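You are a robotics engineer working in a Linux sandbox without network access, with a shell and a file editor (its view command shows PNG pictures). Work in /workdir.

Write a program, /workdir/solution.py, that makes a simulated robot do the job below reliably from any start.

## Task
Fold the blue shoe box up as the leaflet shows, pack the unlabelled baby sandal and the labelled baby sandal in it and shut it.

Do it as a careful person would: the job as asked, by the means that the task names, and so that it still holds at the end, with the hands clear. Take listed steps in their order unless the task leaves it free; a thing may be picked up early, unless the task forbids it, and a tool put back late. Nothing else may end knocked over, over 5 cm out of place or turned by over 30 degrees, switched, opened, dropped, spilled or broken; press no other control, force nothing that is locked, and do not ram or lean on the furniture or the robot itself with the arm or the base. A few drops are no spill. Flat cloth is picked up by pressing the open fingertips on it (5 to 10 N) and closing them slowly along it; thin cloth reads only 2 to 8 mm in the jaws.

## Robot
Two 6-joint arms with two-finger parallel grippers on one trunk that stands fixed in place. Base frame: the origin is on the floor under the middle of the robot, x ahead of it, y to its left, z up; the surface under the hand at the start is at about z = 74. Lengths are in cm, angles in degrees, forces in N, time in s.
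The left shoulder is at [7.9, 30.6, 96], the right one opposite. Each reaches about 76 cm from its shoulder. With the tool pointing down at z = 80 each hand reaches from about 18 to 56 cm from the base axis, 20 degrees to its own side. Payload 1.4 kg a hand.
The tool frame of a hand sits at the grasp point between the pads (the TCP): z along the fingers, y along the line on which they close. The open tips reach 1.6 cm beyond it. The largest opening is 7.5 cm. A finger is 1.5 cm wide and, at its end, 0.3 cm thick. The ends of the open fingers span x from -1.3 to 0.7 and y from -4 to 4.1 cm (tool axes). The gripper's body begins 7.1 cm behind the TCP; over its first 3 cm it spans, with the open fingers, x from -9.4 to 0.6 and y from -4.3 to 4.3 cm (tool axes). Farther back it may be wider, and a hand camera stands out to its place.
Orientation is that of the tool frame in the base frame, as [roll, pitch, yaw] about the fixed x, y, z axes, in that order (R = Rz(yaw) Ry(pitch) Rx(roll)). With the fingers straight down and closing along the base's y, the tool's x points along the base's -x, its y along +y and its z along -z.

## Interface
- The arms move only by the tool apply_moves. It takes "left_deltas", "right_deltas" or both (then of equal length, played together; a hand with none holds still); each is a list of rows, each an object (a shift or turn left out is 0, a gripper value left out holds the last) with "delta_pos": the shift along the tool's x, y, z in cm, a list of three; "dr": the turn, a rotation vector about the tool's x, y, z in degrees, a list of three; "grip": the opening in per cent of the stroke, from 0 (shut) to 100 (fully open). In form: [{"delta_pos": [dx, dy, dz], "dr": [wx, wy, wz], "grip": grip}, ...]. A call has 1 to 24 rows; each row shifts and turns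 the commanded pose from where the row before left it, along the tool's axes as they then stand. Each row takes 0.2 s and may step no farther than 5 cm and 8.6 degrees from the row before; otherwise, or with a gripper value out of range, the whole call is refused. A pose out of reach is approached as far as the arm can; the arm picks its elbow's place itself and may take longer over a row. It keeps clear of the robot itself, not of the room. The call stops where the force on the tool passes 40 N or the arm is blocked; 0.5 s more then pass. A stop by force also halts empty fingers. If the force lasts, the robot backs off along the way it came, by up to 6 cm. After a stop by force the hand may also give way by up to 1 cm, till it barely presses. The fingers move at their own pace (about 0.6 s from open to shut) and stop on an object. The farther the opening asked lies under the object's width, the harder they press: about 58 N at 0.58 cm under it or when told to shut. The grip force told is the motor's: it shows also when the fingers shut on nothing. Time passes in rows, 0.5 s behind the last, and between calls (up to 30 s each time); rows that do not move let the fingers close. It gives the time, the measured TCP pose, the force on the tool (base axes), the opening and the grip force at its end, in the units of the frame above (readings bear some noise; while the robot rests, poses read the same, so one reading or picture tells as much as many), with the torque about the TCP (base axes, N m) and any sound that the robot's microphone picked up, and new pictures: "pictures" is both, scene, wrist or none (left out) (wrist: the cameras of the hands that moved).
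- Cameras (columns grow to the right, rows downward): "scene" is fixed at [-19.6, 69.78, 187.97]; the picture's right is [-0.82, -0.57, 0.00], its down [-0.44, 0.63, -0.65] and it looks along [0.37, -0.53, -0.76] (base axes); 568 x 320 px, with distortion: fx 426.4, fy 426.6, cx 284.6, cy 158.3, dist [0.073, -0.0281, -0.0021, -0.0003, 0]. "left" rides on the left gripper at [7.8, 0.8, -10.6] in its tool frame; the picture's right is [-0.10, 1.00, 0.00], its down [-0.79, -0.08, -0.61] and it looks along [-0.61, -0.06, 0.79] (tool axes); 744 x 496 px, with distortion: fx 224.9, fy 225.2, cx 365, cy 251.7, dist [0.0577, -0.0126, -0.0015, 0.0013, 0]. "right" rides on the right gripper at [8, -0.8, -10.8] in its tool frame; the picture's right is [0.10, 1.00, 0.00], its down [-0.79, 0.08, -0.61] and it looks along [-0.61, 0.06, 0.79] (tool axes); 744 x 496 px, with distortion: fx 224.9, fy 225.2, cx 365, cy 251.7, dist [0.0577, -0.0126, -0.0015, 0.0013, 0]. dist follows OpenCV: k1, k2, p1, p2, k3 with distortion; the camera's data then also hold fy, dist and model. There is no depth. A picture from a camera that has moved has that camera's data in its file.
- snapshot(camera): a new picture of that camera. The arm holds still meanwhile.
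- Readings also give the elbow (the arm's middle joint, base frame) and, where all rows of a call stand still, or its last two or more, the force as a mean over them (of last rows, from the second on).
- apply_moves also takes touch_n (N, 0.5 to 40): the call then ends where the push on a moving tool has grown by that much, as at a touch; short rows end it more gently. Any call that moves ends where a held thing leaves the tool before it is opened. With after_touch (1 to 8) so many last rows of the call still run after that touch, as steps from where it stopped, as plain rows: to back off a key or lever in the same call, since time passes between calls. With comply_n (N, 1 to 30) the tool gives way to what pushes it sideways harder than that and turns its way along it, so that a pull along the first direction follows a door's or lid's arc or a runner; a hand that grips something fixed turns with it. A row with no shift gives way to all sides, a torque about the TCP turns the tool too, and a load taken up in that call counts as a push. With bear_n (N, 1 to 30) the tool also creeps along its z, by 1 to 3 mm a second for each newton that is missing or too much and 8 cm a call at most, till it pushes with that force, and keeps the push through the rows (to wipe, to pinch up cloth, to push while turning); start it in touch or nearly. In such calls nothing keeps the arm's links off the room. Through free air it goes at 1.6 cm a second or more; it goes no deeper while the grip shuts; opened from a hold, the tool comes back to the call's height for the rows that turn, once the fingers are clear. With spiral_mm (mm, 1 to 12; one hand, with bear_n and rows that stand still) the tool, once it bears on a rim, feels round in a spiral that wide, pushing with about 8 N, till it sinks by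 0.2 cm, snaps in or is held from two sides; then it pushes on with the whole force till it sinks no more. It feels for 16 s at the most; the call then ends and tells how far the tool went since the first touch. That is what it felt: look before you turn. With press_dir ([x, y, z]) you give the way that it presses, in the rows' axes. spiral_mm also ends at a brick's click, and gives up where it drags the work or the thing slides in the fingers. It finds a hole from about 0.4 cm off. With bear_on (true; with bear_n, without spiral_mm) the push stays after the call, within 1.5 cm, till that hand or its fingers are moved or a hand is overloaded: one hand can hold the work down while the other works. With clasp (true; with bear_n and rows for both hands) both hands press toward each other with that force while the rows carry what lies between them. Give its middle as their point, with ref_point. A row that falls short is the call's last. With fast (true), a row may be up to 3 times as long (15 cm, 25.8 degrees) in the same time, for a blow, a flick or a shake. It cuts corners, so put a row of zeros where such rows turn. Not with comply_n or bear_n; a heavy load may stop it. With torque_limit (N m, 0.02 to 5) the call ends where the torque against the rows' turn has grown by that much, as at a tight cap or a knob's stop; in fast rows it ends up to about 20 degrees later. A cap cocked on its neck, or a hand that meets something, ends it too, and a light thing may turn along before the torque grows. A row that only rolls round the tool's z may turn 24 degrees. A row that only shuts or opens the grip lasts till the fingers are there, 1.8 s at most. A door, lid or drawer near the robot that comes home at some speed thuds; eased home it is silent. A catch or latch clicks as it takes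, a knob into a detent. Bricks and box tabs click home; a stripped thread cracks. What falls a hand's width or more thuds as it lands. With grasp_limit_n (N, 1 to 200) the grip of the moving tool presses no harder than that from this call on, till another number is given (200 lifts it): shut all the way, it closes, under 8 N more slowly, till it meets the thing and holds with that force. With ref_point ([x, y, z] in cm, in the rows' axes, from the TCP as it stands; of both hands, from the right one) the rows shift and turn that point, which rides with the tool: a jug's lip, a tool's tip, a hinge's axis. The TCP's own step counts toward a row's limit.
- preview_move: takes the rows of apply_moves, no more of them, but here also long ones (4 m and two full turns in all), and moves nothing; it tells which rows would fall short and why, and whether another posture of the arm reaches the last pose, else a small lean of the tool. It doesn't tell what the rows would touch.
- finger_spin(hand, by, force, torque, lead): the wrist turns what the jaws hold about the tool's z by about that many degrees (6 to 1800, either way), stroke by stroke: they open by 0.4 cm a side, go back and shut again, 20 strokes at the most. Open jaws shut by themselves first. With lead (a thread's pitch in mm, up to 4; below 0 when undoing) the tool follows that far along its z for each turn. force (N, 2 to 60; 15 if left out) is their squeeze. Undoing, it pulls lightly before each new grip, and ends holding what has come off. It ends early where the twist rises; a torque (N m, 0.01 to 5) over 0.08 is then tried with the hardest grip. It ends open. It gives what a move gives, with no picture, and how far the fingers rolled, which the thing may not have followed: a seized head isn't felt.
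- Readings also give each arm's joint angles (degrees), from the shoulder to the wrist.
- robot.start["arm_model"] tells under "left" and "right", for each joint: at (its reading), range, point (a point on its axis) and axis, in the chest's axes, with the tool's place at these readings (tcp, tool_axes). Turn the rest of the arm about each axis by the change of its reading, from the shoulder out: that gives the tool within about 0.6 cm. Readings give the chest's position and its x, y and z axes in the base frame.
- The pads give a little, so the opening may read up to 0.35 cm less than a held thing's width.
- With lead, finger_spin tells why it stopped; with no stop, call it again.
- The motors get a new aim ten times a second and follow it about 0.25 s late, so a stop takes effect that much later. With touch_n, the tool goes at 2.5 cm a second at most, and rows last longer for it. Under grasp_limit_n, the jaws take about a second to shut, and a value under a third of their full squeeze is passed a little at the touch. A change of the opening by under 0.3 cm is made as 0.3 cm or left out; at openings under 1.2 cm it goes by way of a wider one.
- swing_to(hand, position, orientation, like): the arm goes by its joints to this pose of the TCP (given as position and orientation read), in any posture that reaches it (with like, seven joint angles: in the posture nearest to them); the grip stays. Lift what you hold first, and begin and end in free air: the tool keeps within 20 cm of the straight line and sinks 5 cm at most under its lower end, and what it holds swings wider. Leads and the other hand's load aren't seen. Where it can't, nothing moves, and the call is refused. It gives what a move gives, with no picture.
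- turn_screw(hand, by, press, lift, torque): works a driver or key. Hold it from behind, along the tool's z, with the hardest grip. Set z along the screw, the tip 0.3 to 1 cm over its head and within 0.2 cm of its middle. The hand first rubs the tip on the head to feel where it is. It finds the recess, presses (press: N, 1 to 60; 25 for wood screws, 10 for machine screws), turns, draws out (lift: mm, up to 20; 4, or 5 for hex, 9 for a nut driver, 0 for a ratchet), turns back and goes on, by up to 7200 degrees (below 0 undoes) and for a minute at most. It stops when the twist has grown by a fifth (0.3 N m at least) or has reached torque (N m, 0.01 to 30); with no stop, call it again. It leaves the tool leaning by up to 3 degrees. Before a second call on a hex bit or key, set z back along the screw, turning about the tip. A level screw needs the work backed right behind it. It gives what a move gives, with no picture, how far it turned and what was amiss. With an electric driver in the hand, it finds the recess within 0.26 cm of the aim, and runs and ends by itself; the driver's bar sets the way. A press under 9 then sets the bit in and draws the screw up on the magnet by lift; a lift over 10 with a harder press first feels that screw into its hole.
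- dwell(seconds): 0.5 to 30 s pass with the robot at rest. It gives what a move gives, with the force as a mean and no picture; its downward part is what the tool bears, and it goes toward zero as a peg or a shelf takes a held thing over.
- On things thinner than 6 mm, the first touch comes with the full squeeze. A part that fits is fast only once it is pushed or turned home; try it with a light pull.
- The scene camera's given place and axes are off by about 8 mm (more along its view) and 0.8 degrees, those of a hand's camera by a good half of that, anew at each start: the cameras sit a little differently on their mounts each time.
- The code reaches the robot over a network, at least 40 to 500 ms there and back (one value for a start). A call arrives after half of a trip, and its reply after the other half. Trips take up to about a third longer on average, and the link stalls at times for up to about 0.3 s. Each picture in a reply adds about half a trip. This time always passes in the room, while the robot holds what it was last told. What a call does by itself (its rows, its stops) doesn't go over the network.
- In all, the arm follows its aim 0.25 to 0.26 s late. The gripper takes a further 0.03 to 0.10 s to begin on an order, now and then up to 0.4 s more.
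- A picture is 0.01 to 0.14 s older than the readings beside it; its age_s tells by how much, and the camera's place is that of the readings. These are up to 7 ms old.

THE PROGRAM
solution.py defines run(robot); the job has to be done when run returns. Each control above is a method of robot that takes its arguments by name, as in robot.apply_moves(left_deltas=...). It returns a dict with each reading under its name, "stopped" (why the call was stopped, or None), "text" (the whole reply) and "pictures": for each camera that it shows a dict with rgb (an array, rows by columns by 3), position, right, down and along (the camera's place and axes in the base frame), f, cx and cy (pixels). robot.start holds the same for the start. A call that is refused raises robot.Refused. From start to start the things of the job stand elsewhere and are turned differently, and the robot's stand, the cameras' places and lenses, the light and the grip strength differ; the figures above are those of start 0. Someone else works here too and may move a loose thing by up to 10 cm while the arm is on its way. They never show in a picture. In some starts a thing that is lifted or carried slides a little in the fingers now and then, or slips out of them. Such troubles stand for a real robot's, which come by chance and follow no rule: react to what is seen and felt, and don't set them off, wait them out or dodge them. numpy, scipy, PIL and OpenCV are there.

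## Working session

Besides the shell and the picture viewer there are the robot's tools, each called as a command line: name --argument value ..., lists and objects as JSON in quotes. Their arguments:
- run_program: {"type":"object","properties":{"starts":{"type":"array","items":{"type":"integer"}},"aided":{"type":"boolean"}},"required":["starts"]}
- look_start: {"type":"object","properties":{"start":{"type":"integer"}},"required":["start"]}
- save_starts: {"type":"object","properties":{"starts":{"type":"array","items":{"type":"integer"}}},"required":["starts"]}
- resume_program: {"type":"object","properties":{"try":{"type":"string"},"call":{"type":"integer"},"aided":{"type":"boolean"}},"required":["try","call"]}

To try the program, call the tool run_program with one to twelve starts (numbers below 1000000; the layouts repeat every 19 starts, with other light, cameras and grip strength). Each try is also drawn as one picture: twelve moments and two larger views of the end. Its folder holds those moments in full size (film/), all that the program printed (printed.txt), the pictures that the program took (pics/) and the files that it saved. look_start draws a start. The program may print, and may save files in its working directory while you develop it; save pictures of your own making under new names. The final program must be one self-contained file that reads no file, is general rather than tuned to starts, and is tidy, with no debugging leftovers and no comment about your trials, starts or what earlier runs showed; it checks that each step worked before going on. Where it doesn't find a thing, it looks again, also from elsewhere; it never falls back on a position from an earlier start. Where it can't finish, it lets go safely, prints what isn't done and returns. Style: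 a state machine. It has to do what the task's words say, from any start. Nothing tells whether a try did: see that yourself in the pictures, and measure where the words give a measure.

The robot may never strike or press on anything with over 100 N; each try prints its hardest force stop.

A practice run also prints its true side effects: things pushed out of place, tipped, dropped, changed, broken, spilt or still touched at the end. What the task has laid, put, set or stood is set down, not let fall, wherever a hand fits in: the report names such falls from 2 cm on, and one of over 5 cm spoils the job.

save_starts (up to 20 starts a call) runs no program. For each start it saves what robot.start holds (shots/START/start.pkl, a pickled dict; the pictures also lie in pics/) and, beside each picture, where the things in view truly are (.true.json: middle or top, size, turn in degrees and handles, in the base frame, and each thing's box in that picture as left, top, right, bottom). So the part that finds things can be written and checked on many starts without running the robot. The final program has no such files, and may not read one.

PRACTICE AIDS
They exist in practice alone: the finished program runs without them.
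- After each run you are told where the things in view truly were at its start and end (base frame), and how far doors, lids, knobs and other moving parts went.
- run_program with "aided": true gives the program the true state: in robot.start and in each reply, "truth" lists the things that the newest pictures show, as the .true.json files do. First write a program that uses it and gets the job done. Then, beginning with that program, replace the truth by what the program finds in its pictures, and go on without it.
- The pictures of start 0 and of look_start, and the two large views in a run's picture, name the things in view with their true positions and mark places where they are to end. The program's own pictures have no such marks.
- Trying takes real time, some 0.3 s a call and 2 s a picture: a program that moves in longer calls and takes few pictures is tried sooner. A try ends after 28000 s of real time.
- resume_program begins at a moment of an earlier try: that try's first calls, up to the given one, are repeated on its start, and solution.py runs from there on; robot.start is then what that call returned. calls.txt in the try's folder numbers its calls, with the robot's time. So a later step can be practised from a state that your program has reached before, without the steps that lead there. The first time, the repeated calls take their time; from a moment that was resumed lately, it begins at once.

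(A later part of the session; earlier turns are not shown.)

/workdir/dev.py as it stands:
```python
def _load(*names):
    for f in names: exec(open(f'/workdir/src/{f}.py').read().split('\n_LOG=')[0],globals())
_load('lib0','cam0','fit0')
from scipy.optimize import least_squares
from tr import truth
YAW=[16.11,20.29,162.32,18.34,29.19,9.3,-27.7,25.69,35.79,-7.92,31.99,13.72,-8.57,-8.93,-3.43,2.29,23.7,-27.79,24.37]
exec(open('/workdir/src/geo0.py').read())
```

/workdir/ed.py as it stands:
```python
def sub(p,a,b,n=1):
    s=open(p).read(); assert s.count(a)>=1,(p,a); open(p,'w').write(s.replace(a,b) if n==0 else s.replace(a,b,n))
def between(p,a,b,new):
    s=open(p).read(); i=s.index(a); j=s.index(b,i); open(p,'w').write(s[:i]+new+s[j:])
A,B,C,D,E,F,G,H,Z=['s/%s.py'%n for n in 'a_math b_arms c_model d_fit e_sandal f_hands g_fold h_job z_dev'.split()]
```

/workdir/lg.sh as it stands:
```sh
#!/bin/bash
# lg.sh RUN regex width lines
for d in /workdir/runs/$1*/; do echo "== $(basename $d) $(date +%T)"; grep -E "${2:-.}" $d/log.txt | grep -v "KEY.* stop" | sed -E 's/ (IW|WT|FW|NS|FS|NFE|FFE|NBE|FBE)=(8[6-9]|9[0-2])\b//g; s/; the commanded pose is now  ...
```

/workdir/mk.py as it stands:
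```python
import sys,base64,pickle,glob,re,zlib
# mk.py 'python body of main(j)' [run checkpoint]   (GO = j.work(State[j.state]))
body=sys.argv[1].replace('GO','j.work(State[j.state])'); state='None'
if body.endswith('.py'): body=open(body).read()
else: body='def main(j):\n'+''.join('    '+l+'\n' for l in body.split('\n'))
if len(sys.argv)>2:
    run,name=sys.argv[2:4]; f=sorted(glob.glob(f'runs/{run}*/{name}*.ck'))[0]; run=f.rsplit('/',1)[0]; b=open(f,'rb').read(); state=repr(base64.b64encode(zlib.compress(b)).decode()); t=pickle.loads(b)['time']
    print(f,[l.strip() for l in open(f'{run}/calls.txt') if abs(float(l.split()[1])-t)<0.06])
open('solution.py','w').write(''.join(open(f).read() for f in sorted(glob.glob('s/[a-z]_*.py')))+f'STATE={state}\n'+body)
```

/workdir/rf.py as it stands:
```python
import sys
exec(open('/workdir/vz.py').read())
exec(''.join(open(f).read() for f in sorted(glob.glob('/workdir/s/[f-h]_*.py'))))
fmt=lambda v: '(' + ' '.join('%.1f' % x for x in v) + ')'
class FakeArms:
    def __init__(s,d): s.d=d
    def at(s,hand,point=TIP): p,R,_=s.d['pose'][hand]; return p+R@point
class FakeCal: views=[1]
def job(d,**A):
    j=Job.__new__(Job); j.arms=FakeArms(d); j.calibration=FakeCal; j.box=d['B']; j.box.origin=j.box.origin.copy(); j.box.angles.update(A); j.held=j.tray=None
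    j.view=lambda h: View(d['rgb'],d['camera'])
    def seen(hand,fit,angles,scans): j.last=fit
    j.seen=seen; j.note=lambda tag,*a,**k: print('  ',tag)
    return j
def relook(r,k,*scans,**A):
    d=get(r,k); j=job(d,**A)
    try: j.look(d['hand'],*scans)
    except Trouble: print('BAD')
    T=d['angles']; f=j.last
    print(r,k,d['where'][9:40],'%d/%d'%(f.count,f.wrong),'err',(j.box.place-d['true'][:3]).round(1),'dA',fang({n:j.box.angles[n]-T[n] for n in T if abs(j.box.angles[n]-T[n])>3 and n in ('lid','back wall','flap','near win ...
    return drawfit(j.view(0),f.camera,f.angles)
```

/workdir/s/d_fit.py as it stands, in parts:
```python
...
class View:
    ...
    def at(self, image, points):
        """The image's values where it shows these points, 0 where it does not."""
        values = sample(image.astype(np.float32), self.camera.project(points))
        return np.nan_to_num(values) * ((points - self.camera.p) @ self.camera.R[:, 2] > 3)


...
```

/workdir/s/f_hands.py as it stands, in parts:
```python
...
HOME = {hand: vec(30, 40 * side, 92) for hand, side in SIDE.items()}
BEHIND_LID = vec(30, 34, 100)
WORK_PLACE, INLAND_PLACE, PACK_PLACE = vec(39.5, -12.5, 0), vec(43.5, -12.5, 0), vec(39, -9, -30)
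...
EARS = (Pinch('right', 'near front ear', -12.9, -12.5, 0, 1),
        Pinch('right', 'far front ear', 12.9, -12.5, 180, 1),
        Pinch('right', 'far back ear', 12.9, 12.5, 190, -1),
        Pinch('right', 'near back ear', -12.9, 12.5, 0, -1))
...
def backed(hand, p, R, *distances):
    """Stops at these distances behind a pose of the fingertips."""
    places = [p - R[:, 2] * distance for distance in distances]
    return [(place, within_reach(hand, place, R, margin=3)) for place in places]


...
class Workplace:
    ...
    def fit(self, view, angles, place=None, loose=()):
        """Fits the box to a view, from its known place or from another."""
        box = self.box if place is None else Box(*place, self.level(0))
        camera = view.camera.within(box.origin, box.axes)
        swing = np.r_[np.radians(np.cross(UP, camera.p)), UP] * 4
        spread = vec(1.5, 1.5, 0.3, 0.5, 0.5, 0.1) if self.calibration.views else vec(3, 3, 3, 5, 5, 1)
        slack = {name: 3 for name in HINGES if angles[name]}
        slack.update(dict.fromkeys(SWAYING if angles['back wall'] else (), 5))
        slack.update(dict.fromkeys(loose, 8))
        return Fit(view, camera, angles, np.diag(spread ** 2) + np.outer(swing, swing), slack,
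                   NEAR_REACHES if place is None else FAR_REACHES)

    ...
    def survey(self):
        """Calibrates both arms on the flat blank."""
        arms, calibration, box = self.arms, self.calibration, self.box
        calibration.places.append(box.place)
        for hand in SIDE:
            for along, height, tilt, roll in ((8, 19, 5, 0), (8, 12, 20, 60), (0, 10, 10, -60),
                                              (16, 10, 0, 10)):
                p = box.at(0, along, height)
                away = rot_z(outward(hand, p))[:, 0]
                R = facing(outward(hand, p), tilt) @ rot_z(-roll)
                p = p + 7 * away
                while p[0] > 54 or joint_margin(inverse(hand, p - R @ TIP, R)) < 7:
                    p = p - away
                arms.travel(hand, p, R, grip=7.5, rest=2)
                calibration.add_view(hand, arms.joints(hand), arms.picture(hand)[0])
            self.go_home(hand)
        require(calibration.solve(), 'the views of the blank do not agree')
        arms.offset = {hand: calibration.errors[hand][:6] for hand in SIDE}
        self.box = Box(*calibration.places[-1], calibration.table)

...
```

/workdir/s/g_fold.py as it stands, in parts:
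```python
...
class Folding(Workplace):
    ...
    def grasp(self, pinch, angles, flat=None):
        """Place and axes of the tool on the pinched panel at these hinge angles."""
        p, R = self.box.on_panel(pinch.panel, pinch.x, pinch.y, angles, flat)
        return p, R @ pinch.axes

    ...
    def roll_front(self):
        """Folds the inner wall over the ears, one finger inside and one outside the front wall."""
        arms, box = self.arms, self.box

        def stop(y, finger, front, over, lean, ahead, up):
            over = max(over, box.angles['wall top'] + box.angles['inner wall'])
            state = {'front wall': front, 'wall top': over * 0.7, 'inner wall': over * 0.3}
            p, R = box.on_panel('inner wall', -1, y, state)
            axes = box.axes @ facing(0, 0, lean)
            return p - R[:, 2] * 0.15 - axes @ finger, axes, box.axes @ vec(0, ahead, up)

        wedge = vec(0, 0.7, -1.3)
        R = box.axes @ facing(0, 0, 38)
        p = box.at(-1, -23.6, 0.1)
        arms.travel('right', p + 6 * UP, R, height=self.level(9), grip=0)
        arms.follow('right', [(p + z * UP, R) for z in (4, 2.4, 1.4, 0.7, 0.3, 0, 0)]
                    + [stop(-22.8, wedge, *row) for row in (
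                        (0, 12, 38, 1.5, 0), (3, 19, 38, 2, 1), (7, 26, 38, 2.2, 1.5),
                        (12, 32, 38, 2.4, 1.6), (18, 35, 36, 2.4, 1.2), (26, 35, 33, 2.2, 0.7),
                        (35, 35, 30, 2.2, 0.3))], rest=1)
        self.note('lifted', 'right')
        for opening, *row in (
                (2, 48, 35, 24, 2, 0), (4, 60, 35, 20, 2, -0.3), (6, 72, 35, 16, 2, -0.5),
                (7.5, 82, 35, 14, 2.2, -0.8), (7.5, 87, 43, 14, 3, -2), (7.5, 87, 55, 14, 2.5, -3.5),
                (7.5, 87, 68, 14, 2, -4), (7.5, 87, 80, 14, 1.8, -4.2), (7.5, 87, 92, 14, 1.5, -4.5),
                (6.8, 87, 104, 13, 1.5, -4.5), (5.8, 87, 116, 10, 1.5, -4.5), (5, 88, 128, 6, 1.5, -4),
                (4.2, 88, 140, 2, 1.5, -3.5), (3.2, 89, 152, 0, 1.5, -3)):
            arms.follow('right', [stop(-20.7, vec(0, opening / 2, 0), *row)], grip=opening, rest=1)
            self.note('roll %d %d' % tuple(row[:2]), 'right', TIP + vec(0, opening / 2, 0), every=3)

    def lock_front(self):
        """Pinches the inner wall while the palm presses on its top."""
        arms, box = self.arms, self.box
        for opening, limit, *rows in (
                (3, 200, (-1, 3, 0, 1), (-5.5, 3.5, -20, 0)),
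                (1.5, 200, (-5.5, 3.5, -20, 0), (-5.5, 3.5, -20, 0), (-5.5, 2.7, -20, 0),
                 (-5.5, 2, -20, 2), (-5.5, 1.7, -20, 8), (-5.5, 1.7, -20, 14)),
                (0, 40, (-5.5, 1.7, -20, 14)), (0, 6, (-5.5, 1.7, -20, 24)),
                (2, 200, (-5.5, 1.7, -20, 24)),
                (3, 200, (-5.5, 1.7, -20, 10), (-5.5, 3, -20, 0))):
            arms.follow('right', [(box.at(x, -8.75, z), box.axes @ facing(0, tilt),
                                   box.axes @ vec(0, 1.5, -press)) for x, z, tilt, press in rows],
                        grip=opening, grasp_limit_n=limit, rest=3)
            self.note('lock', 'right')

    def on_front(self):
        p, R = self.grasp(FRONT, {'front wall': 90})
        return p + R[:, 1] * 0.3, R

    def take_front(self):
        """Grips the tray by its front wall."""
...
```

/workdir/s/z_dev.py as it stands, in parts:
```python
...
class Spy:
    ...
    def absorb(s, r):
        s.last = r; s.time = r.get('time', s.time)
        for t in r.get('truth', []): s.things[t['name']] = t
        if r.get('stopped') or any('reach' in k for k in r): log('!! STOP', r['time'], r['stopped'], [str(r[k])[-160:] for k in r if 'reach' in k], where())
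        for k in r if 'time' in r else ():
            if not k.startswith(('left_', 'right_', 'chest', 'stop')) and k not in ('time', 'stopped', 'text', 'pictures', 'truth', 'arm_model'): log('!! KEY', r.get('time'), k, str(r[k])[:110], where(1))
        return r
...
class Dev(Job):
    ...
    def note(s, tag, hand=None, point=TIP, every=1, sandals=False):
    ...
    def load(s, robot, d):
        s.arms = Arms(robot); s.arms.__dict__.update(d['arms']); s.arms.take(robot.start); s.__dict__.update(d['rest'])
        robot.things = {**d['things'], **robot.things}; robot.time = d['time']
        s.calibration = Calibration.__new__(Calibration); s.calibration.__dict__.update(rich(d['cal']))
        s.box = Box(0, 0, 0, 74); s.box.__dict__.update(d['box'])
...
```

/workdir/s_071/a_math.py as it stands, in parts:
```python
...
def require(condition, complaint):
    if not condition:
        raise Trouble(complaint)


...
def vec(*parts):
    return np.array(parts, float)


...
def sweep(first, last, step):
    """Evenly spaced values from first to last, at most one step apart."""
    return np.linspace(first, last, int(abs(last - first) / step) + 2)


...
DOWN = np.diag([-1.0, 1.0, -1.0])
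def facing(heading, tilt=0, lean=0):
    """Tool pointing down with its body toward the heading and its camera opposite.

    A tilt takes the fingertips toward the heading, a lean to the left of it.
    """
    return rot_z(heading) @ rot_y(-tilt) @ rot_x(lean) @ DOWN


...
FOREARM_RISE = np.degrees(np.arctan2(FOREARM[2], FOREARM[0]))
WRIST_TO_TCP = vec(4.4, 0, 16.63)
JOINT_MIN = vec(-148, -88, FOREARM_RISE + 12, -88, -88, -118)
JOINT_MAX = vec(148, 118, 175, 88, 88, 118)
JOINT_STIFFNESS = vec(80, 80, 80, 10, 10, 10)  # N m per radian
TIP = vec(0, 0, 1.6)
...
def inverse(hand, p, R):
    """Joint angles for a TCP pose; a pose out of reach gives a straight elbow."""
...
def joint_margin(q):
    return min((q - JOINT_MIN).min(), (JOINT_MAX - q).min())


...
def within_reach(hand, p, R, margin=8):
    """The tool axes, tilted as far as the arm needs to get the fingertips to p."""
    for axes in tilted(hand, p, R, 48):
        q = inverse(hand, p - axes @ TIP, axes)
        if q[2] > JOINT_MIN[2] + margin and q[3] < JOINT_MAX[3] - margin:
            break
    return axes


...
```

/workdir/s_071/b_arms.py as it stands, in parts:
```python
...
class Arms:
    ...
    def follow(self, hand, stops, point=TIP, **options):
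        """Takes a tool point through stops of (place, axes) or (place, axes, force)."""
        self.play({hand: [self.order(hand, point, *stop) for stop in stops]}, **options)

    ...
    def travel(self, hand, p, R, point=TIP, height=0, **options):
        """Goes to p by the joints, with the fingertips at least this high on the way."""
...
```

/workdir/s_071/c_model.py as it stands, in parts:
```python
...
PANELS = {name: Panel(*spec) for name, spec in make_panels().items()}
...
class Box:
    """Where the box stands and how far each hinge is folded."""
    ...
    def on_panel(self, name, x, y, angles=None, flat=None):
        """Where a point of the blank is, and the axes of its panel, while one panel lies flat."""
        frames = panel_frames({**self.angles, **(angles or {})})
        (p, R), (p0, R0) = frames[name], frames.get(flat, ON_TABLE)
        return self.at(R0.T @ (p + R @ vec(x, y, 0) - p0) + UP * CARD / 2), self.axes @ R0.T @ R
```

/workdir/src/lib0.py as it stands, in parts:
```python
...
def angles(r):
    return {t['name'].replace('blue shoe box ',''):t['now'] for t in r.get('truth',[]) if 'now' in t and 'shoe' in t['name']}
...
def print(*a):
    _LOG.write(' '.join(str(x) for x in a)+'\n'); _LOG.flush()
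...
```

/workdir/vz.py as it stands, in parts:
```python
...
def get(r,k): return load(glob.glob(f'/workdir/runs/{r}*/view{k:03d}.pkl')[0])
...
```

```bash
cd /workdir && ./lg.sh 073 . 160 150 | grep -vE "roll [0-9]|sandal|around|lifted"
```

```text
== 073_start0 09:16:56
!! KEY 583.4 left joints allow a turn about the tool's z of [100.0, -150.0] 
CHECKPOINT front10 583.4 
!! KEY 585.6 right joints allow a turn about the tool's z of [110.0, -130.0] hover:1050
look 1 r 585.6 265/11 e1.1  WT=2 | dA FBE=4 NBE=6 box (39.1 -13.0 -0.6) err (0.9 -0.5 -0.6)
!! KEY 588.3 right joints allow a turn about the tool's z of [130.0, -110.0] hover:1050
look 2 r 588.3 233/1 e0.9  FW=3 WT=-5 | dA WT=-5 FBE=4 NBE=6 box (38.9 -13.2 -0.7) err (0.7 -0.7 -0.7)
!! KEY 591.0 right joints allow a turn about the tool's z of [100.0, -140.0] take:1236
look 3 r 591.0 313/8 e0.7   | dA WT=-5 FBE=4 NBE=6 box (38.8 -13.0 -0.6) err (0.6 -0.5 -0.6)
!! KEY 593.5 right joints allow a turn about the tool's z of [100.0, -140.0] take:1240
!! KEY 595.8 right joints allow a turn about the tool's z of [100.0, -140.0] pinch:1229
## pinched 595.8 r (-5.0 -9.2 4.7) lag (0 0.1 -0.2) w 0.15 (38.2 -12.5 0.0 0.0) NFE=84 FS=85
!! KEY 598.8 right joints allow a turn about the tool's z of [130.0, -110.0] bend:1247
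## bent 609.6 r (-5.3 -12.0 3.7) lag (0.2 0.2 -0.2) w 0.15 (37.6 -14.0 2.0 36.0) FW=36 NFE=82 NS=85 FS=85
!! KEY 612.6 right joints allow a turn about the tool's z of [100.0, -140.0] bend:1250
!! KEY 615.7 right joints allow a turn about the tool's z of [100.0, -140.0] leave:1263
!! KEY 617.7 right joints allow a turn about the tool's z of [130.0, -110.0] hover:1050
look 4 r 617.7 222/13 e0.9  FW=20 WT=-3 | dA WT=-4 FBE=4 NBE=6 box (38.2 -12.8 1.5) err (0.7 -0.6 -1.5)
CHECKPOINT ajar_front11 617.7 
!! KEY 620.0 right joints allow a turn about the tool's z of [150.0, -100.0] go_home:1042
!! KEY 624.5 left joints allow a turn about the tool's z of [160.0, -80.0] hover:1050
look 5 l 624.5 232/11 e0.6   | dA WT=-4 FBE=4 NBE=6 box (38.0 -12.7 1.6) err (0.5 -0.5 -1.4)
!! KEY 628.9 left joints allow a turn about the tool's z of [160.0, -80.0] hold:1079
## held 18 628.9 l (-0.6 4.9 0.2) lag (-5.0 6.7 -6.6) w 0.0 (37.5 -12.2 3.0 0.0) FW=18 NFE=82 FS=85
!! KEY 630.8 right joints allow a turn about the tool's z of [130.0, -110.0] hover:1050
look 6 r 630.8 162/15 e0.8  FW=20 WT=-5 IW=2 | dA WT=-6 FBE=4 NBE=6 box (38.3 -12.7 1.4) err (0.8 -0.5 -1.6)
!! KEY 633.8 right joints allow a turn about the tool's z of [160.0, -80.0] roll_front:1290
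!! KEY 637.6 right joints allow a turn about the tool's z of [140.0, -100.0] roll_front:1291
!! KEY 639.0 right joints allow a turn about the tool's z of [130.0, -110.0] roll_front:1303
!! KEY 640.2 right joints allow a turn about the tool's z of [130.0, -110.0] roll_front:1303
!! KEY 641.5 right joints allow a turn about the tool's z of [120.0, -120.0] roll_front:1303
!! KEY 642.6 right joints allow a turn about the tool's z of [120.0, -120.0] roll_front:1303
!! KEY 644.0 right joints allow a turn about the tool's z of [120.0, -120.0] roll_front:1303
!! KEY 645.2 right joints allow a turn about the tool's z of [120.0, -120.0] roll_front:1303
!! KEY 646.4 right joints allow a turn about the tool's z of [120.0, -130.0] roll_front:1303
!! KEY 647.6 right joints allow a turn about the tool's z of [110.0, -130.0] roll_front:1303
!! KEY 648.9 right joints allow a turn about the tool's z of [110.0, -130.0] roll_front:1303
!! KEY 650.1 right joints allow a turn about the tool's z of [110.0, -130.0] roll_front:1303
!! KEY 651.4 right joints allow a turn about the tool's z of [110.0, -130.0] roll_front:1303
!! KEY 652.6 right joints allow a turn about the tool's z of [110.0, -130.0] roll_front:1303
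!! KEY 653.8 right joints allow a turn about the tool's z of [110.0, -130.0] roll_front:1303
!! KEY 655.1 right joints allow a turn about the tool's z of [110.0, -130.0] roll_front:1303
CHECKPOINT rolled12 655.1 
!! STOP 657.0 stopped in row 3 (right hand): the held thing left the tool [] lock_front:1316<front:1682
!! KEY 657.0 right joints allow a turn about the tool's z of [110.0, -130.0] lock_front:1316
!! KEY 658.6 left joints allow a turn about the tool's z of [160.0, -80.0] lock_front:1316
!! KEY 660.9 right joints allow a turn about the tool's z of [110.0, -130.0] lock_front:1316
## lock 660.9 r (-2.4 -7.8 3.5) lag (-3.0 -0.2 0.0) w 2.93 (37.6 -12.2 3.0 0.0) IW=110 WT=39
!! STOP 663.6 stopped in row 6 (right hand): the held thing left the tool [] lock_front:1316<front:1682
!! KEY 663.6 right joints allow a turn about the tool's z of [110.0, -130.0] lock_front:1316
!! KEY 665.1 left joints allow a turn about the tool's z of [160.0, -80.0] lock_front:1316
!! KEY 667.1 right joints allow a turn about the tool's z of [110.0, -130.0] lock_front:1316
## lock 667.1 r (-2.4 -8.3 1.3) lag (-0.3 0.3 -3.0) w 1.52 (37.6 -12.2 3.0 0.0) IW=118 WT=54
!! KEY 668.9 right joints allow a turn about the tool's z of [110.0, -130.0] lock_front:1316
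## lock 668.9 r (-2.4 -8.8 1.2) lag (-0.3 0.8 -2.9) w 0.7 (37.6 -12.2 3.0 0.0) IW=123 WT=57
!! KEY 670.5 right joints allow a turn about the tool's z of [110.0, -130.0] lock_front:1316
## lock 670.5 r (-2.4 -8.7 1.1) lag (1.6 0.8 -5.0) w 0.7 (37.6 -12.2 3.0 0.0) IW=122 WT=57
!! KEY 672.3 right joints allow a turn about the tool's z of [110.0, -130.0] lock_front:1316
## lock 672.3 r (-1.9 -8.8 0.9) lag (1.1 0.9 -4.7) w 1.96 (37.7 -12.2 3.0 0.0) IW=114 WT=61
!! KEY 674.2 right joints allow a turn about the tool's z of [110.0, -130.0] lock_front:1316
## lock 674.2 r (-4.1 -7.8 2.3) lag (-1.3 -0.3 0.7) w 2.97 (37.7 -12.2 3.0 0.0) IW=107 WT=50
!! KEY 676.8 right joints allow a turn about the tool's z of [110.0, -130.0] lock_front:1316
## lock 676.8 r (-3.6 -7.8 3.0) lag (-1.8 -0.2 0.5) w 2.97 (37.7 -12.2 3.0 0.0) IW=108 WT=45
!! KEY 679.8 right joints allow a turn about the tool's z of [110.0, -130.0] lock_front:1316
## lock 679.8 r (-3.8 -8.4 1.8) lag (1.1 0.4 -3.5) w 1.5 (37.7 -12.2 3.0 0.0) IW=109 WT=63
!! KEY 681.7 right joints allow a turn about the tool's z of [110.0, -130.0] lock_front:1316
## lock 681.7 r (-3.8 -8.7 1.8) lag (1.1 0.7 -3.5) w 0.7 (37.7 -12.1 3.0 0.0) IW=113 WT=67
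!! KEY 683.3 right joints allow a turn about the tool's z of [110.0, -130.0] lock_front:1316
## lock 683.3 r (-3.7 -8.7 1.7) lag (2.9 0.8 -5.5) w 0.7 (37.7 -12.1 3.0 0.0) IW=113 WT=67
!! KEY 685.6 right joints allow a turn about the tool's z of [110.0, -130.0] lock_front:1316
## lock 685.6 r (-3.4 -8.9 1.4) lag (2.6 0.9 -5.3) w 1.98 (37.7 -12.1 3.0 0.0) IW=108 WT=70
!! KEY 687.4 right joints allow a turn about the tool's z of [110.0, -130.0] lock_front:1316
## lock 687.4 r (-4.3 -8.0 2.3) lag (-1.1 -0.1 0.7) w 2.97 (37.7 -12.1 3.0 0.0) IW=101 WT=59
!! KEY 690.0 right joints allow a turn about the tool's z of [110.0, -130.0] lock_front:1316
## lock 690.0 r (-3.7 -7.8 3.0) lag (-1.7 -0.2 0.5) w 2.97 (37.7 -12.1 3.0 0.0) IW=102 WT=51
!! KEY 692.9 right joints allow a turn about the tool's z of [110.0, -130.0] lock_front:1316
## lock 692.9 r (-3.9 -8.3 1.7) lag (1.2 0.3 -3.4) w 1.5 (37.7 -12.1 3.0 0.0) IW=97 WT=76
!! KEY 694.5 right joints allow a turn about the tool's z of [110.0, -130.0] lock_front:1316
## lock 694.5 r (-3.9 -8.7 1.8) lag (1.2 0.7 -3.4) w 0.75 (37.7 -12.1 3.0 0.0) IW=108 WT=72
!! KEY 696.2 right joints allow a turn about the tool's z of [110.0, -130.0] lock_front:1316
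## lock 696.2 r (-3.8 -8.8 1.7) lag (3.0 0.8 -5.5) w 0.73 (37.7 -12.1 3.0 0.0) IW=108 WT=72
!! KEY 698.0 right joints allow a turn about the tool's z of [110.0, -130.0] lock_front:1316
!! KEY 698.0 heard click, click lock_front:1316
## lock 698.0 r (-3.5 -8.7 1.4) lag (2.7 0.8 -5.2) w 2.0 (37.8 -12.1 3.0 0.0) IW=96 WT=83
!! KEY 700.0 right joints allow a turn about the tool's z of [110.0, -130.0] lock_front:1316
## lock 700.0 r (-5.4 -8.0 2.8) lag (0.0 0 0.2) w 2.99 (37.8 -12.1 3.0 0.0) IW=95 WT=84
!! KEY 702.0 right joints allow a turn about the tool's z of [110.0, -130.0] withdraw:1060
!! KEY 704.0 right joints allow a turn about the tool's z of [110.0, -130.0] hover:1050
look 7 r 704.0 237/26 e0.7  | dA IW=-5 WT=6 NFE=-5 FFE=-4 FBE=4 NBE=6 box (38.6 -13.1 2.1) err (0.8 -1.0 -0.9)
!! KEY 706.9 right joints allow a turn about the tool's z of [150.0, -100.0] go_home:1042
!! KEY 708.7 left joints allow a turn about the tool's z of [160.0, -80.0] lift_hold:1085
!! KEY 713.3 left joints allow a turn about the tool's z of [100.0, -140.0] go_home:1042
CHECKPOINT back13 713.3 
!! KEY 715.6 right joints allow a turn about the tool's z of [110.0, -130.0] take_front:1329
look 8 r 715.6 372/33 e1.0   | dA IW=-5 WT=6 FBE=4 NBE=7 box (37.8 -12.6 2.0) err (0.1 -0.5 -1.0)
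!! KEY 717.9 right joints allow a turn about the tool's z of [110.0, -130.0] take_front:1332
!! KEY 719.8 right joints allow a turn about the tool's z of [110.0, -130.0] take_front:1333
!! KEY 722.8 right joints allow a turn about the tool's z of [110.0, -130.0] turn_tray:1345
## turned 722.8 r (0.0 -9.9 3.0) lag (-0.5 -1.0 -1.3) w 0.7 (39.4 -12.4 -5.0 19.0) IW=96 WT=84
!! KEY 725.7 left joints allow a turn about the tool's z of [100.0, -140.0] back:1697
!! KEY 727.8 left joints allow a turn about the tool's z of [140.0, -100.0] back:1698
!! KEY 730.8 right joints allow a turn about the tool's z of [100.0, -140.0] turn_tray:1345
## turned 730.8 r (0.1 -8.7 3.2) lag (-0.4 -0.4 -1.2) w 0.7 (39.6 -11.8 -5.0 1.0) IW=96 WT=85 L=7
!! KEY 732.6 left joints allow a turn about the tool's z of [140.0, -110.0] pinch:1229
## pinched 732.6 l (-3.1 34.1 11.6) lag (0.6 -0.6 0) w 0.18 (39.6 -11.8 -5.0 1.0) IW=96 WT=85 L=10
!! KEY 736.0 left joints allow a turn about the tool's z of [70.0, -70.0] back:1701
## back up 746.9 l (-2.9 7.0 27.1) lag (0.4 -0.2 -0.1) w 0.15 (39.6 -11.9 -5.0 0.0) IW=96 WT=84 FL=-7 L=11 BW=88
!! KEY 750.2 left joints allow a turn about the tool's z of [140.0, -100.0] back:1705
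!! KEY 752.2 left joints allow a turn about the tool's z of [110.0, -130.0] withdraw:1060
!! KEY 755.9 left joints allow a turn about the tool's z of [160.0, -80.0] hover:1050
look 9 l 755.9 339/9 e0.7  BW=31 | dA IW=-6 WT=6 L=4 FBE=4 NBE=6 box (40.2 -12.1 -6.8) err (0.6 -0.2 -1.8)
CHECKPOINT wings14 755.9 
!! STOP 759.0 None ['row 7 (row 7: joint 4 at its end (1 is at the shoulder); short by 2.0 cm and 1.0 degrees)'] wings:1713
!! KEY 759.0 left hand out of reach, approached as far as the arm can row 7 (row 7: joint 4 at its end (1 is at the shoulder); short by 2.0 cm and 1.0 degrees) 
!! KEY 759.0 left joints allow a turn about the tool's z of [90.0, -100.0] wings:1713
## TROUBLE WINGS: a move fell short 759.0 (39.6 -11.9 -5.0 0.0) IW=96 WT=84 BW=31
   at play:285 < travel:322 < wings:1713 < work:1816
!! KEY 761.4 left joints allow a turn about the tool's z of [120.0, -130.0] withdraw:1060
!! KEY 763.2 left joints allow a turn about the tool's z of [100.0, -150.0] go_home:1042
!! KEY 766.6 right joints allow a turn about the tool's z of [100.0, -140.0] turn_tray:1345
## turned 766.6 r (0.1 -8.8 3.2) lag (-0.5 -0.3 -1.2) w 0.7 (39.6 -11.9 -5.0 0.0) IW=96 WT=84 BW=30
!! KEY 768.6 right joints allow a turn about the tool's z of [100.0, -140.0] withdraw:1060
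!! KEY 770.6 right joints allow a turn about the tool's z of [150.0, -100.0] go_home:1042
CHECKPOINT wings15 771.7 lost
!! KEY 775.0 right joints allow a turn about the tool's z of [100.0, -140.0] locate:997
look 10 r 775.0 311/23 e0.6  1.10(40.0 -12.0 -6.0) 1.04(42.0 -12.0 0.0) | dA IW=-7 WT=7 FFE=-4 box (40.4 -12.6 -6.5) err (0.8 -0.7 -1.5)
!! KEY 779.9 right joints allow a turn about the tool's z of [150.0, -100.0] go_home:1042
!! KEY 781.4 left joints allow a turn about the tool's z of [110.0, -130.0] wings:1713
!! KEY 783.8 right joints allow a turn about the tool's z of [100.0, -140.0] take_front:1329
look 11 r 783.8 322/21 e0.7   | dA IW=-7 WT=7 FBE=4 NBE=6 box (39.9 -12.4 -6.2) err (0.3 -0.5 -1.2)
!! KEY 786.3 right joints allow a turn about the tool's z of [100.0, -140.0] take_front:1332
!! KEY 788.1 right joints allow a turn about the tool's z of [100.0, -140.0] take_front:1333
!! KEY 791.5 right joints allow a turn about the tool's z of [150.0, -90.0] turn_tray:1345
## turned 791.5 r (0.2 -9.9 3.5) lag (-0.2 -0.6 -2.4) w 0.7 (41.4 -16.6 23.0 20.0) IW=98 WT=82 BW=29
!! KEY 794.1 left joints allow a turn about the tool's z of [20.0, -100.0] take:1236
look 12 l 794.1 403/63 e0.8   | dA IW=-8 WT=8 L=-9 FBE=4 BW=8 NBE=6 box (41.2 -16.6 21.1) err (-0.2 0 -1.9)
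!! KEY 796.8 left joints allow a turn about the tool's z of [150.0, -80.0] take:1240
!! KEY 799.0 left joints allow a turn about the tool's z of [150.0, -80.0] pinch:1229
## pinched 799.0 l (12.2 21.0 21.2) lag (0 -0.1 -0.1) w 0.15 (41.4 -16.6 23.0 20.0) IW=98 WT=82 L=-6 BW=34
!! KEY 804.7 left joints allow a turn about the tool's z of [50.0, -190.0] bend:1247
!! KEY 805.9 left joints allow a turn about the tool's z of [40.0, -200.0] bend:1247
## bent 816.7 l (5.2 19.6 22.6) lag (-0.3 -0.3 0.1) w 0.15 (41.5 -16.6 23.0 20.0) IW=98 WT=82 FWi=146 L=-2 BW=34
!! KEY 819.7 left joints allow a turn about the tool's z of [80.0, -150.0] bend:1250
!! KEY 822.2 left joints allow a turn about the tool's z of [80.0, -160.0] leave:1263
!! KEY 825.0 left joints allow a turn about the tool's z of [110.0, -130.0] wings:1720
```

```bash
cd /workdir && sed -i "s/('left_', 'right_', 'chest', 'stop')/('left_', 'right_', 'chest', 'stop', 'left joints', 'right joints')/" s/z_dev.py && sed -i 's#grep -v "KEY.\* stop"#grep -vE "KEY.* (stop|joints allow)"#' lg.sh && ./lg.sh 073 . 150 300 | awk '/816.7/{f=1} f' | grep -vE "sandal|around|lifted"; cat > t19.py <<'E'
exec(open('rf.py').read())
d=pickle.load(open('runs/073_start0/wings14.ck','rb')); off=d['arms']['offset']['left']; print(off)
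print(inverse('left',*d['arms']['sent']['left']), inverse('left',BEHIND_LID-DOWN@TIP,DOWN), inverse('left',HOME['left']-DOWN@TIP,DOWN))
for p in ((30,34,98),(26,34,100),(28,36,98)): print(p,inverse('left',vec(*p)-DOWN@TIP,DOWN),inverse('left',vec(*p)-facing(0,15)@TIP,facing(0,15)))
E
python3 t19.py
```

```text
## bent 816.7 l (5.2 19.6 22.6) lag (-0.3 -0.3 0.1) w 0.15 (41.5 -16.6 23.0 20.0) IW=98 WT=82 FWi=146 L=-2 BW=34
look 13 l 830.7 346/66 e1.0   | dA IW=-8 WT=8 FBE=4 NBE=6 box (41.4 -14.1 23.1) err (0.0 2.5 0.1)
## pinched 835.8 l (-12.2 19.6 22.3) lag (0 0.1 -0.2) w 0.13 (41.4 -16.6 23.0 20.0) IW=98 WT=82 FWi=87 BW=31
## bent 853.5 l (-5.1 18.0 23.5) lag (0.2 0.1 0) w 0.13 (41.4 -16.6 23.0 20.0) IW=98 WT=82 FWi=87 BW=31 NW=146
## turned 866.1 r (0.5 -9.0 3.6) lag (-0.7 -0.3 -1.4) w 0.7 (39.5 -12.3 -18.0 0.0) IW=99 WT=82 FWi=87 BW=29 NW=87
look 14 l 868.5 385/10 e0.6  NW=87 FWi=90 | dA IW=-9 WT=8 L=-6 FBE=4 BW=9 NBE=6 box (40.0 -12.6 -19.6) err (0.5 -0.3 -1.6)
CHECKPOINT flap16 868.5 
## turned 872.0 r (0.3 -8.9 3.6) lag (-0.5 -0.4 -1.5) w 0.7 (39.4 -12.2 -19.0 0.0) IW=99 WT=82 FWi=87 BW=29 NW=87
look 15 l 877.1 314/89 e1.2   | dA IW=-9 WT=8 FBE=4 NBE=6 box (40.1 -14.3 -19.7) err (0.7 -2.1 -0.7)
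## pinched 881.5 l (-2.6 32.9 12.8) lag (0.1 -0.2 0.3) w 0.15 (39.4 -12.2 -19.0 0.0) IW=99 WT=82 FWi=87 BW=29 NW=87
## bent 892.4 l (-2.7 27.1 16.3) lag (0.2 -0.9 -1.7) w 0.15 (39.4 -12.1 -19.0 0.0) IW=99 WT=82 FL=116 FWi=87 L=4 BW=29 NW=87
look 16 l 899.5 387/9 e0.6  FL=68 | dA IW=-9 WT=8 FBE=4 NBE=6 box (40.1 -12.3 -19.6) err (0.7 -0.2 -0.6)
## turned 905.5 r (0.3 -8.8 3.6) lag (-0.3 -0.8 -1.4) w 0.7 (38.9 -8.7 -29.0 0.0) IW=99 WT=82 FL=66 FWi=87 BW=29 NW=87
CHECKPOINT pack17 908.5 
look 17 r 912.8 243/10 e0.8   | dA IW=-9 WT=10 FBE=4 NBE=6 box (39.4 -9.7 -30.1) err (0.5 -1.0 -1.1)
## contents [] 912.8 r (39.1 -9.0 15.1) lag (-0.1 -0.1 -0.1) w 7.5 (38.9 -8.7 -29.0 0.0) U(37.7 33.9 2.6 2.0 0.0) L(41.5 -51.6 2.6 0.0 0.0)
look 21 l 942.7 267/27 e0.7   | dA IW=-9 WT=10 FBE=4 NBE=6 box (39.5 -9.0 -30.1) err (0.6 -0.3 -1.1)
## down 946.9 l (41.4 -6.0 2.5) lag (-0.4 0.4 -1.3) w 4.44 (38.8 -8.6 -29.0 0.0) U(41.1 -5.7 2.9 -27.0 0.0) L(41.5 -51.6 2.6 0.0 0.0)
look 22 r 958.3 241/10 e0.8   | dA IW=-9 WT=10 L=5 FBE=4 BW=-5 NBE=6 box (39.4 -9.8 -30.2) err (0.5 -1.2 -1.2)
## contents [('(-0.1 5.1 0.0)', 183, 90)] 958.3 r (39.5 -9.0 14.9) lag (0.0 0.0 0.0) w 7.5 (38.9 -8.6 -29.0 0.0) U(41.1 -5.5 2.9 -30.0 0.0) L(41.5 -51
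look 26 r 982.5 221/32 e0.5   | dA IW=-9 WT=10 FBE=4 NBE=6 box (38.9 -9.2 -30.3) err (0 -0.6 -1.3)
## down 986.2 r (37.4 -11.8 2.0) lag (0 -0.3 -0.5) w 4.42 (38.9 -8.6 -29.0 0.0) U(41.1 -5.5 2.9 -30.0 0.0) L(36.9 -11.2 2.9 -28.0 0.0)
look 27 r 996.5 252/10 e0.8   | dA IW=-9 WT=10 L=-5 FBE=4 NBE=6 box (39.5 -9.8 -30.2) err (0.6 -1.2 -1.2)
## contents [('(0.8 0.4 0.0)', 78, 197)] 996.5 r (39.0 -9.0 15.3) lag (0.0 -0.2 -0.3) w 7.5 (38.9 -8.6 -29.0 0.0) U(41.1 -5.5 2.9 -30.0 0.0) L(36.9 -1
CHECKPOINT shut18 996.5 
look 28 l 999.9 403/14 e0.8  BW=29 | dA IW=-9 WT=10 L=-6 FBE=4 NBE=6 box (39.4 -8.9 -30.5) err (0.5 -0.3 -1.5)
look 29 r 1005.9 136/25 e0.9   | dA IW=-9 WT=10 FBE=4 NBE=6 box (39.1 -9.8 -28.8) err (0.2 -1.2 0.2)
## lowered 1019.3 l (-4.1 0.4 13.8) lag (0.0 -0.9 -1.6) w 0.0 (38.5 -9.4 -28.0 0.0) IW=99 WT=80 FL=53 FWi=87 L=55 BW=87 NW=87
## tucked 1025.5 r (0.2 -6.8 8.2) lag (0.3 0.6 0.4) w 4.0 (38.9 -8.6 -27.0 0.0) IW=99 WT=80 FL=101 FWi=88 L=80 BW=87 NW=88
## pressed 1035.1 l (-4.0 -1.8 6.8) lag (-0.4 0.5 -1.1) w 0.0 (38.9 -8.5 -27.0 0.0) IW=99 WT=80 FL=87 FWi=88 L=93 BW=88 NW=88
look 30 r 1043.2 403/38 e0.9  L=91 | dA IW=-9 WT=10 box (39.6 -9.0 -27.5) err (0.7 -0.5 -0.5)
END 1046.3 199 calls 1 troubles IW=99 WT=80 FL=87 FWi=88 L=93 BW=88 NW=88
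[-1.5 -0.5  0.6 -3.   3.1  0.6]
[-38.9   7.7 103.1  63.7   2.5  33.4] [ 8.   3.6 92.7 83.7 -0.  -8. ] [ 19.4   7.2 107.   65.8  -0.  -19.4]
(30, 34, 98) [ 8.   3.2 97.6 79.1 -0.  -8. ] [  9.6 -11.3 110.5  66.   -2.5  -9.3]
(26, 34, 100) [  9.3  -4.9 101.1  83.8  -0.   -9.3] [ 11.6 -19.2 111.6  72.9  -3.  -11.2]
(28, 36, 98) [ 12.8  -0.3 101.2  79.   -0.  -12.8] [ 15.6 -14.5 112.9  67.1  -4.  -15.1]
```

```bash
cd /workdir && python3 - <<'E'
from ed import *
sub(A,"vec(-148, -88, FOREARM_RISE + 12, -88, -88, -118)","vec(-144, -84, FOREARM_RISE + 12, -84.5, -84.5, -115)")
sub(A,"vec(148, 118, 175, 88, 88, 118)","vec(144, 114, 172, 84.5, 84.5, 115)")
sub(A,"q[3] < JOINT_MAX[3] - margin:","q[3] < JOINT_MAX[3] - margin / 2:")
between(F,"                p = p + 7 * away\n","                calibration.add_view","""                for p in p + np.outer(range(7, -20, -1), away):
                    if p[0] < 54 and joint_margin(inverse(hand, p - R @ TIP, R)) > 5:
                        break
                arms.travel(hand, p, R, grip=7.5, rest=2)
""")
sub(F,"""        spread = vec(1.5, 1.5, 0.3, 0.5, 0.5, 0.1) if self.calibration.views else vec(3, 3, 3, 5, 5, 1)
""","""        shift = 1.5 if self.tray is None else 0.5
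        spread = vec(shift, shift, 0.3, 0.5, 0.5, 0.1) if self.calibration.views else vec(3, 3, 3, 5, 5, 1)
""")
sub(G,"box.on_panel('inner wall', -1, y, state)","box.on_panel('inner wall', -4, y, state)")
sub(G,"p = box.at(-1, -23.6, 0.1)","p = box.at(-4, -23.6, 0.1)")
sub(G,"""(6.8, 87, 104, 13, 1.5, -4.5), (5.8, 87, 116, 10, 1.5, -4.5), (5, 88, 128, 6, 1.5, -4),
                (4.2, 88, 140, 2, 1.5, -3.5), (3.2, 89, 152, 0, 1.5, -3)):""","""(6.8, 87, 104, 10, 1.5, -4.5), (5.8, 87, 116, 5, 1.5, -4.5)):""")
between(G,"    def lock_front(self):","    def on_front(self):",'''    def lock_front(self):
        """Creases the wall top with the palm, then pinches the inner wall in under the palm."""
        arms, box = self.arms, self.box
        for opening, limit, *rows in (
                (5.8, 200, (-6.9, 4.2, -7, 3), (-6.9, 3.6, -14, 2), (-6.9, 3.2, -20, 1),
                 (-6.9, 2.6, -20, 0), (-6.9, 2, -20, 2), (-6.9, 1.7, -20, 8), (-6.9, 1.7, -20, 14),
                 (-6.9, 1.7, -20, 20), *[(-6.9, 1.7, -20, 26)] * 12),
                (5.8, 200, (-6.9, 1.7, -20, 12), (-6.9, 2.2, -20, 2)),
                (3.6, 200, (-7.9, 2.2, -20, 2)),
                (1.5, 200, (-8.75, 2.2, -20, 2), (-8.75, 1.7, -20, 8), (-8.75, 1.7, -20, 14)),
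                (0, 40, (-8.75, 1.7, -20, 14)), (0, 6, (-8.75, 1.7, -20, 24)),
                (2, 200, (-8.75, 1.7, -20, 24)),
                (3, 200, (-8.75, 1.7, -20, 10), (-8.75, 3, -20, 0))):
            arms.follow('right', [(box.at(-4 + tilt / 14, y, z), box.axes @ facing(0, tilt),
                                   box.axes @ vec(0, 1.5, -press)) for y, z, tilt, press in rows],
                        grip=opening, grasp_limit_n=limit, rest=3)
            self.note('lock', 'right')
            require(arms.width['right'] > 0.4, 'the jaws missed the front wall')

''')
E
python3 mk.py 'j.limit=2; GO'; for k in 0 2 8 18; do python3 dry.py $k | grep -vE "card|set down"; done; python3 dry.py 15 | grep -E "front"; python3 mk.py 'j.limit=1; j.until="BACK"; GO' 073 ajar_front
```

```text
## TROUBLE EARS: the right hand cannot reach its goal 435.0 (31.4 -10.7 16.0 0.0) 
   at order:247 < noforce:48 < travel:308 < take:1237 < swing_by:1267
--
## TROUBLE EARS: the right hand cannot reach its goal 455.4 (31.4 -10.7 16.0 0.0) 
   at order:247 < noforce:48 < travel:308 < take:1237 < swing_by:1267
slide:1107 < place_blank:1133 < lay_out:1593 | command body 17.2
turning the ears in: the right hand cannot reach its goal
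withdraw:1061 < let_go:1804 | joint 2.7
turning the ears in: the right hand cannot reach its goal
dry ok 180 calls 455 s
## TROUBLE EARS: the left hand cannot reach its goal 415.8 (51.6 4.5 18.0 0.0) 
   at order:247 < noforce:48 < travel:308 < take:1237 < swing_by:1267
--
## TROUBLE EARS: the left hand cannot reach its goal 436.2 (51.6 4.5 18.0 0.0) 
   at order:247 < noforce:48 < travel:308 < take:1237 < swing_by:1267
go_home:1043 < survey:1029 < calibrate:1585 | joint 1.4
hold:1080 < loosen_far_side:1599 < fold_side:1624 | joint 1.5
pry:1183 < loosen_far_side:1601 < fold_side:1624 | joint 2.8
turning the ears in: the left hand cannot reach its goal
withdraw:1061 < let_go:1804 | joint 2.7
turning the ears in: the left hand cannot reach its goal
dry ok 167 calls 436 s
## TROUBLE EARS: the right hand cannot reach its goal 392.6 (48.8 -15.1 36.0 0.0) 
   at order:247 < noforce:48 < travel:308 < take:1237 < swing_by:1267
--
## TROUBLE EARS: the right hand cannot reach its goal 413.0 (48.8 -15.1 36.0 0.0) 
   at order:247 < noforce:48 < travel:308 < take:1237 < swing_by:1267
go_home:1043 < survey:1029 < lay_out:1594 | joint 2.3
pry:1183 < loosen_far_side:1601 < fold_side:1624 | joint 2.9
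turning the ears in: the right hand cannot reach its goal
withdraw:1061 < let_go:1804 | joint 2.7
turning the ears in: the right hand cannot reach its goal
dry ok 153 calls 413 s
## TROUBLE EARS: the right hand cannot reach its goal 411.6 (54.3 -14.0 24.0 0.0) 
   at order:247 < noforce:48 < travel:308 < take:1237 < swing_by:1267
--
## TROUBLE EARS: the right hand cannot reach its goal 432.0 (54.3 -14.0 24.0 0.0) 
   at order:247 < noforce:48 < travel:308 < take:1237 < swing_by:1267
go_home:1043 < survey:1029 < calibrate:1585 | joint 2.0
go_home:1043 < survey:1029 < lay_out:1594 | joint 1.0
pry:1183 < loosen_far_side:1601 < fold_side:1624 | joint 2.7
turning the ears in: the right hand cannot reach its goal
withdraw:1061 < let_go:1804 | joint 2.7
turning the ears in: the right hand cannot reach its goal
dry ok 167 calls 432 s
runs/073_start0/ajar_front11.ck ['228 617.7 s apply_moves']
```

```bash
cd /workdir && cat > t20.py <<'E'
exec(open('rf.py').read())
j=job(get('072_start6',39))
print(JOINT_MIN,JOINT_MAX)
for dx,dy,dyaw in ((0,0,0),(1.8,0,4),(-1.8,0,-4),(0,-2.5,0),(0,2.5,0)):
  j.box=Box(*(WORK_PLACE+(dx,dy,dyaw)),74); j.box.angles.update({'near side':86,'far side':86}); print(dx,dy,dyaw)
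  for w in EARS:
    name, side = w.panel, PANELS[w.panel].parent
    turns = sweep(15, 147, 6); leans = np.interp(turns, (15, 50), (88 + w.way % 90, 88))
    P=[j.grasp(w,{name:a,side:b}) for a,b in zip(turns,leans)]
    Q=np.array([inverse('right',p-R@TIP,R) for p,R in P]); p,R=backed('right',*P[0],8)[0]; print('  ',name,Q.min(0),Q.max(0),'pre',inverse('right',p-R@TIP,R))
E
python3 t20.py
```

```text
[-144.   -84.    25.8  -84.5  -84.5 -115. ] [144.  114.  172.   84.5  84.5 115. ]
0 0 0
   near front ear [  1.9  13.  115.5  29.8  -1.  -76.9] [ 28.6  26.1 135.2  36.5  -0.1  28.4] pre [  1.9   1.5 126.5  50.   -0.1 -76.9]
   far front ear [ 10.7  46.7  79.2  54.5   0.4 -67.7] [12.3 47.6 80.9 55.2  0.4 62.7] pre [12.2 42.  70.1 69.8  0.4 62.8]
   far back ear [  30.1   51.7   56.    49.7  -14.1 -112.3] [36.9 59.2 70.3 63.7  5.5 26.4] pre [  39.3   49.5   57.    71.4  -14.2 -114.7]
   near back ear [ 34.3  27.6  83.4  37.3  -1.6 -91.2] [ 52.5  45.  113.4  50.3  -1.1  22.5] pre [52.8 37.2 77.9 63.7 -1.6 22.2]
1.8 0 4
   near front ear [  0.8  18.3 109.6  31.8  -0.8 -71.8] [ 26.5  29.7 127.8  38.7   0.1  34.5] pre [  0.8   7.7 119.7  50.6   0.1 -71.8]
   far front ear [ 11.   52.4  68.4  59.4   0.2 -64. ] [12.5 53.4 70.2 60.2  0.3 66.5] pre [12.4 48.8 58.2 75.   0.3 66.6]
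   far back ear [  29.9   55.2   49.    52.8  -13.8 -107.7] [36.5 62.8 63.8 66.4  6.  30.6] pre [  38.8   51.8   52.9   72.1  -14.  -110.1]
   near back ear [ 32.3  29.7  82.1  38.5  -1.5 -85.3] [ 51.3  45.7 110.   50.7  -0.9  27.7] pre [51.6 37.1 78.2 63.4 -1.5 27.4]
-1.8 0 -4
   near front ear [  3.5   7.6 120.8  28.3  -1.1 -82.5] [ 30.9  22.7 142.1  34.7  -0.3  22.1] pre [  3.6  -4.9 132.7  50.3  -0.3 -82.6]
   far front ear [ 10.5  41.4  88.8  50.2   0.5 -71.4] [12.1 42.3 90.4 50.9  0.6 58.9] pre [12.  35.9 80.2 65.8  0.6 59. ]
   far back ear [  30.4   48.4   62.4   46.8  -14.2 -116.8] [37.3 55.8 76.4 61.3  4.9 22.2] pre [  39.7   47.3   61.    70.8  -14.3 -119.3]
   near back ear [ 36.2  25.6  84.4  36.3  -1.7 -97.3] [ 53.5  44.4 116.6  49.9  -1.3  17.5] pre [53.8 37.3 77.8 63.9 -1.7 17.2]
0 -2.5 0
   near front ear [ -3.5  13.1 117.6  29.8  -0.8 -71.5] [ 24.6  24.7 135.1  35.7   0.1  32.4] pre [ -3.6   1.5 126.4  50.    0.1 -71.4]
   far front ear [  7.5  45.8  80.9  53.8   0.3 -64.5] [ 9.1 46.6 82.5 54.4  0.3 65.9] pre [ 9.  40.8 72.1 69.   0.3 66. ]
   far back ear [  27.5   48.7   63.9   47.2  -13.9 -109.7] [34.4 55.  75.8 59.6  5.8 29. ] pre [  36.9   44.8   65.4   67.2  -14.1 -112.2]
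   near back ear [ 30.7  25.2  90.   35.9  -1.5 -87.7] [ 50.4  41.3 117.2  47.3  -1.   24.7] pre [50.7 32.7 85.2 60.8 -1.5 24.4]
0 2.5 0
   near front ear [  7.3  13.4 112.8  29.9  -1.1 -82.3] [ 32.3  27.8 134.7  37.6  -0.3  24.7] pre [  7.4   1.9 126.1  50.1  -0.3 -82.4]
   far front ear [ 13.9  47.8  76.9  55.4   0.5 -70.9] [15.4 48.8 78.7 56.2  0.5 59.6] pre [15.3 43.5 67.5 70.9  0.5 59.7]
   far back ear [  32.6   55.2   45.8   52.7  -14.2 -114.7] [39.2 64.5 63.7 69.   5.2 23.9] pre [  41.5   55.5   46.    77.   -14.2 -117. ]
   near back ear [ 37.5  30.2  75.8  39.   -1.6 -94.5] [ 54.4  49.1 109.2  53.8  -1.2  20.6] pre [54.7 42.2 69.5 67.1 -1.6 20.3]
```

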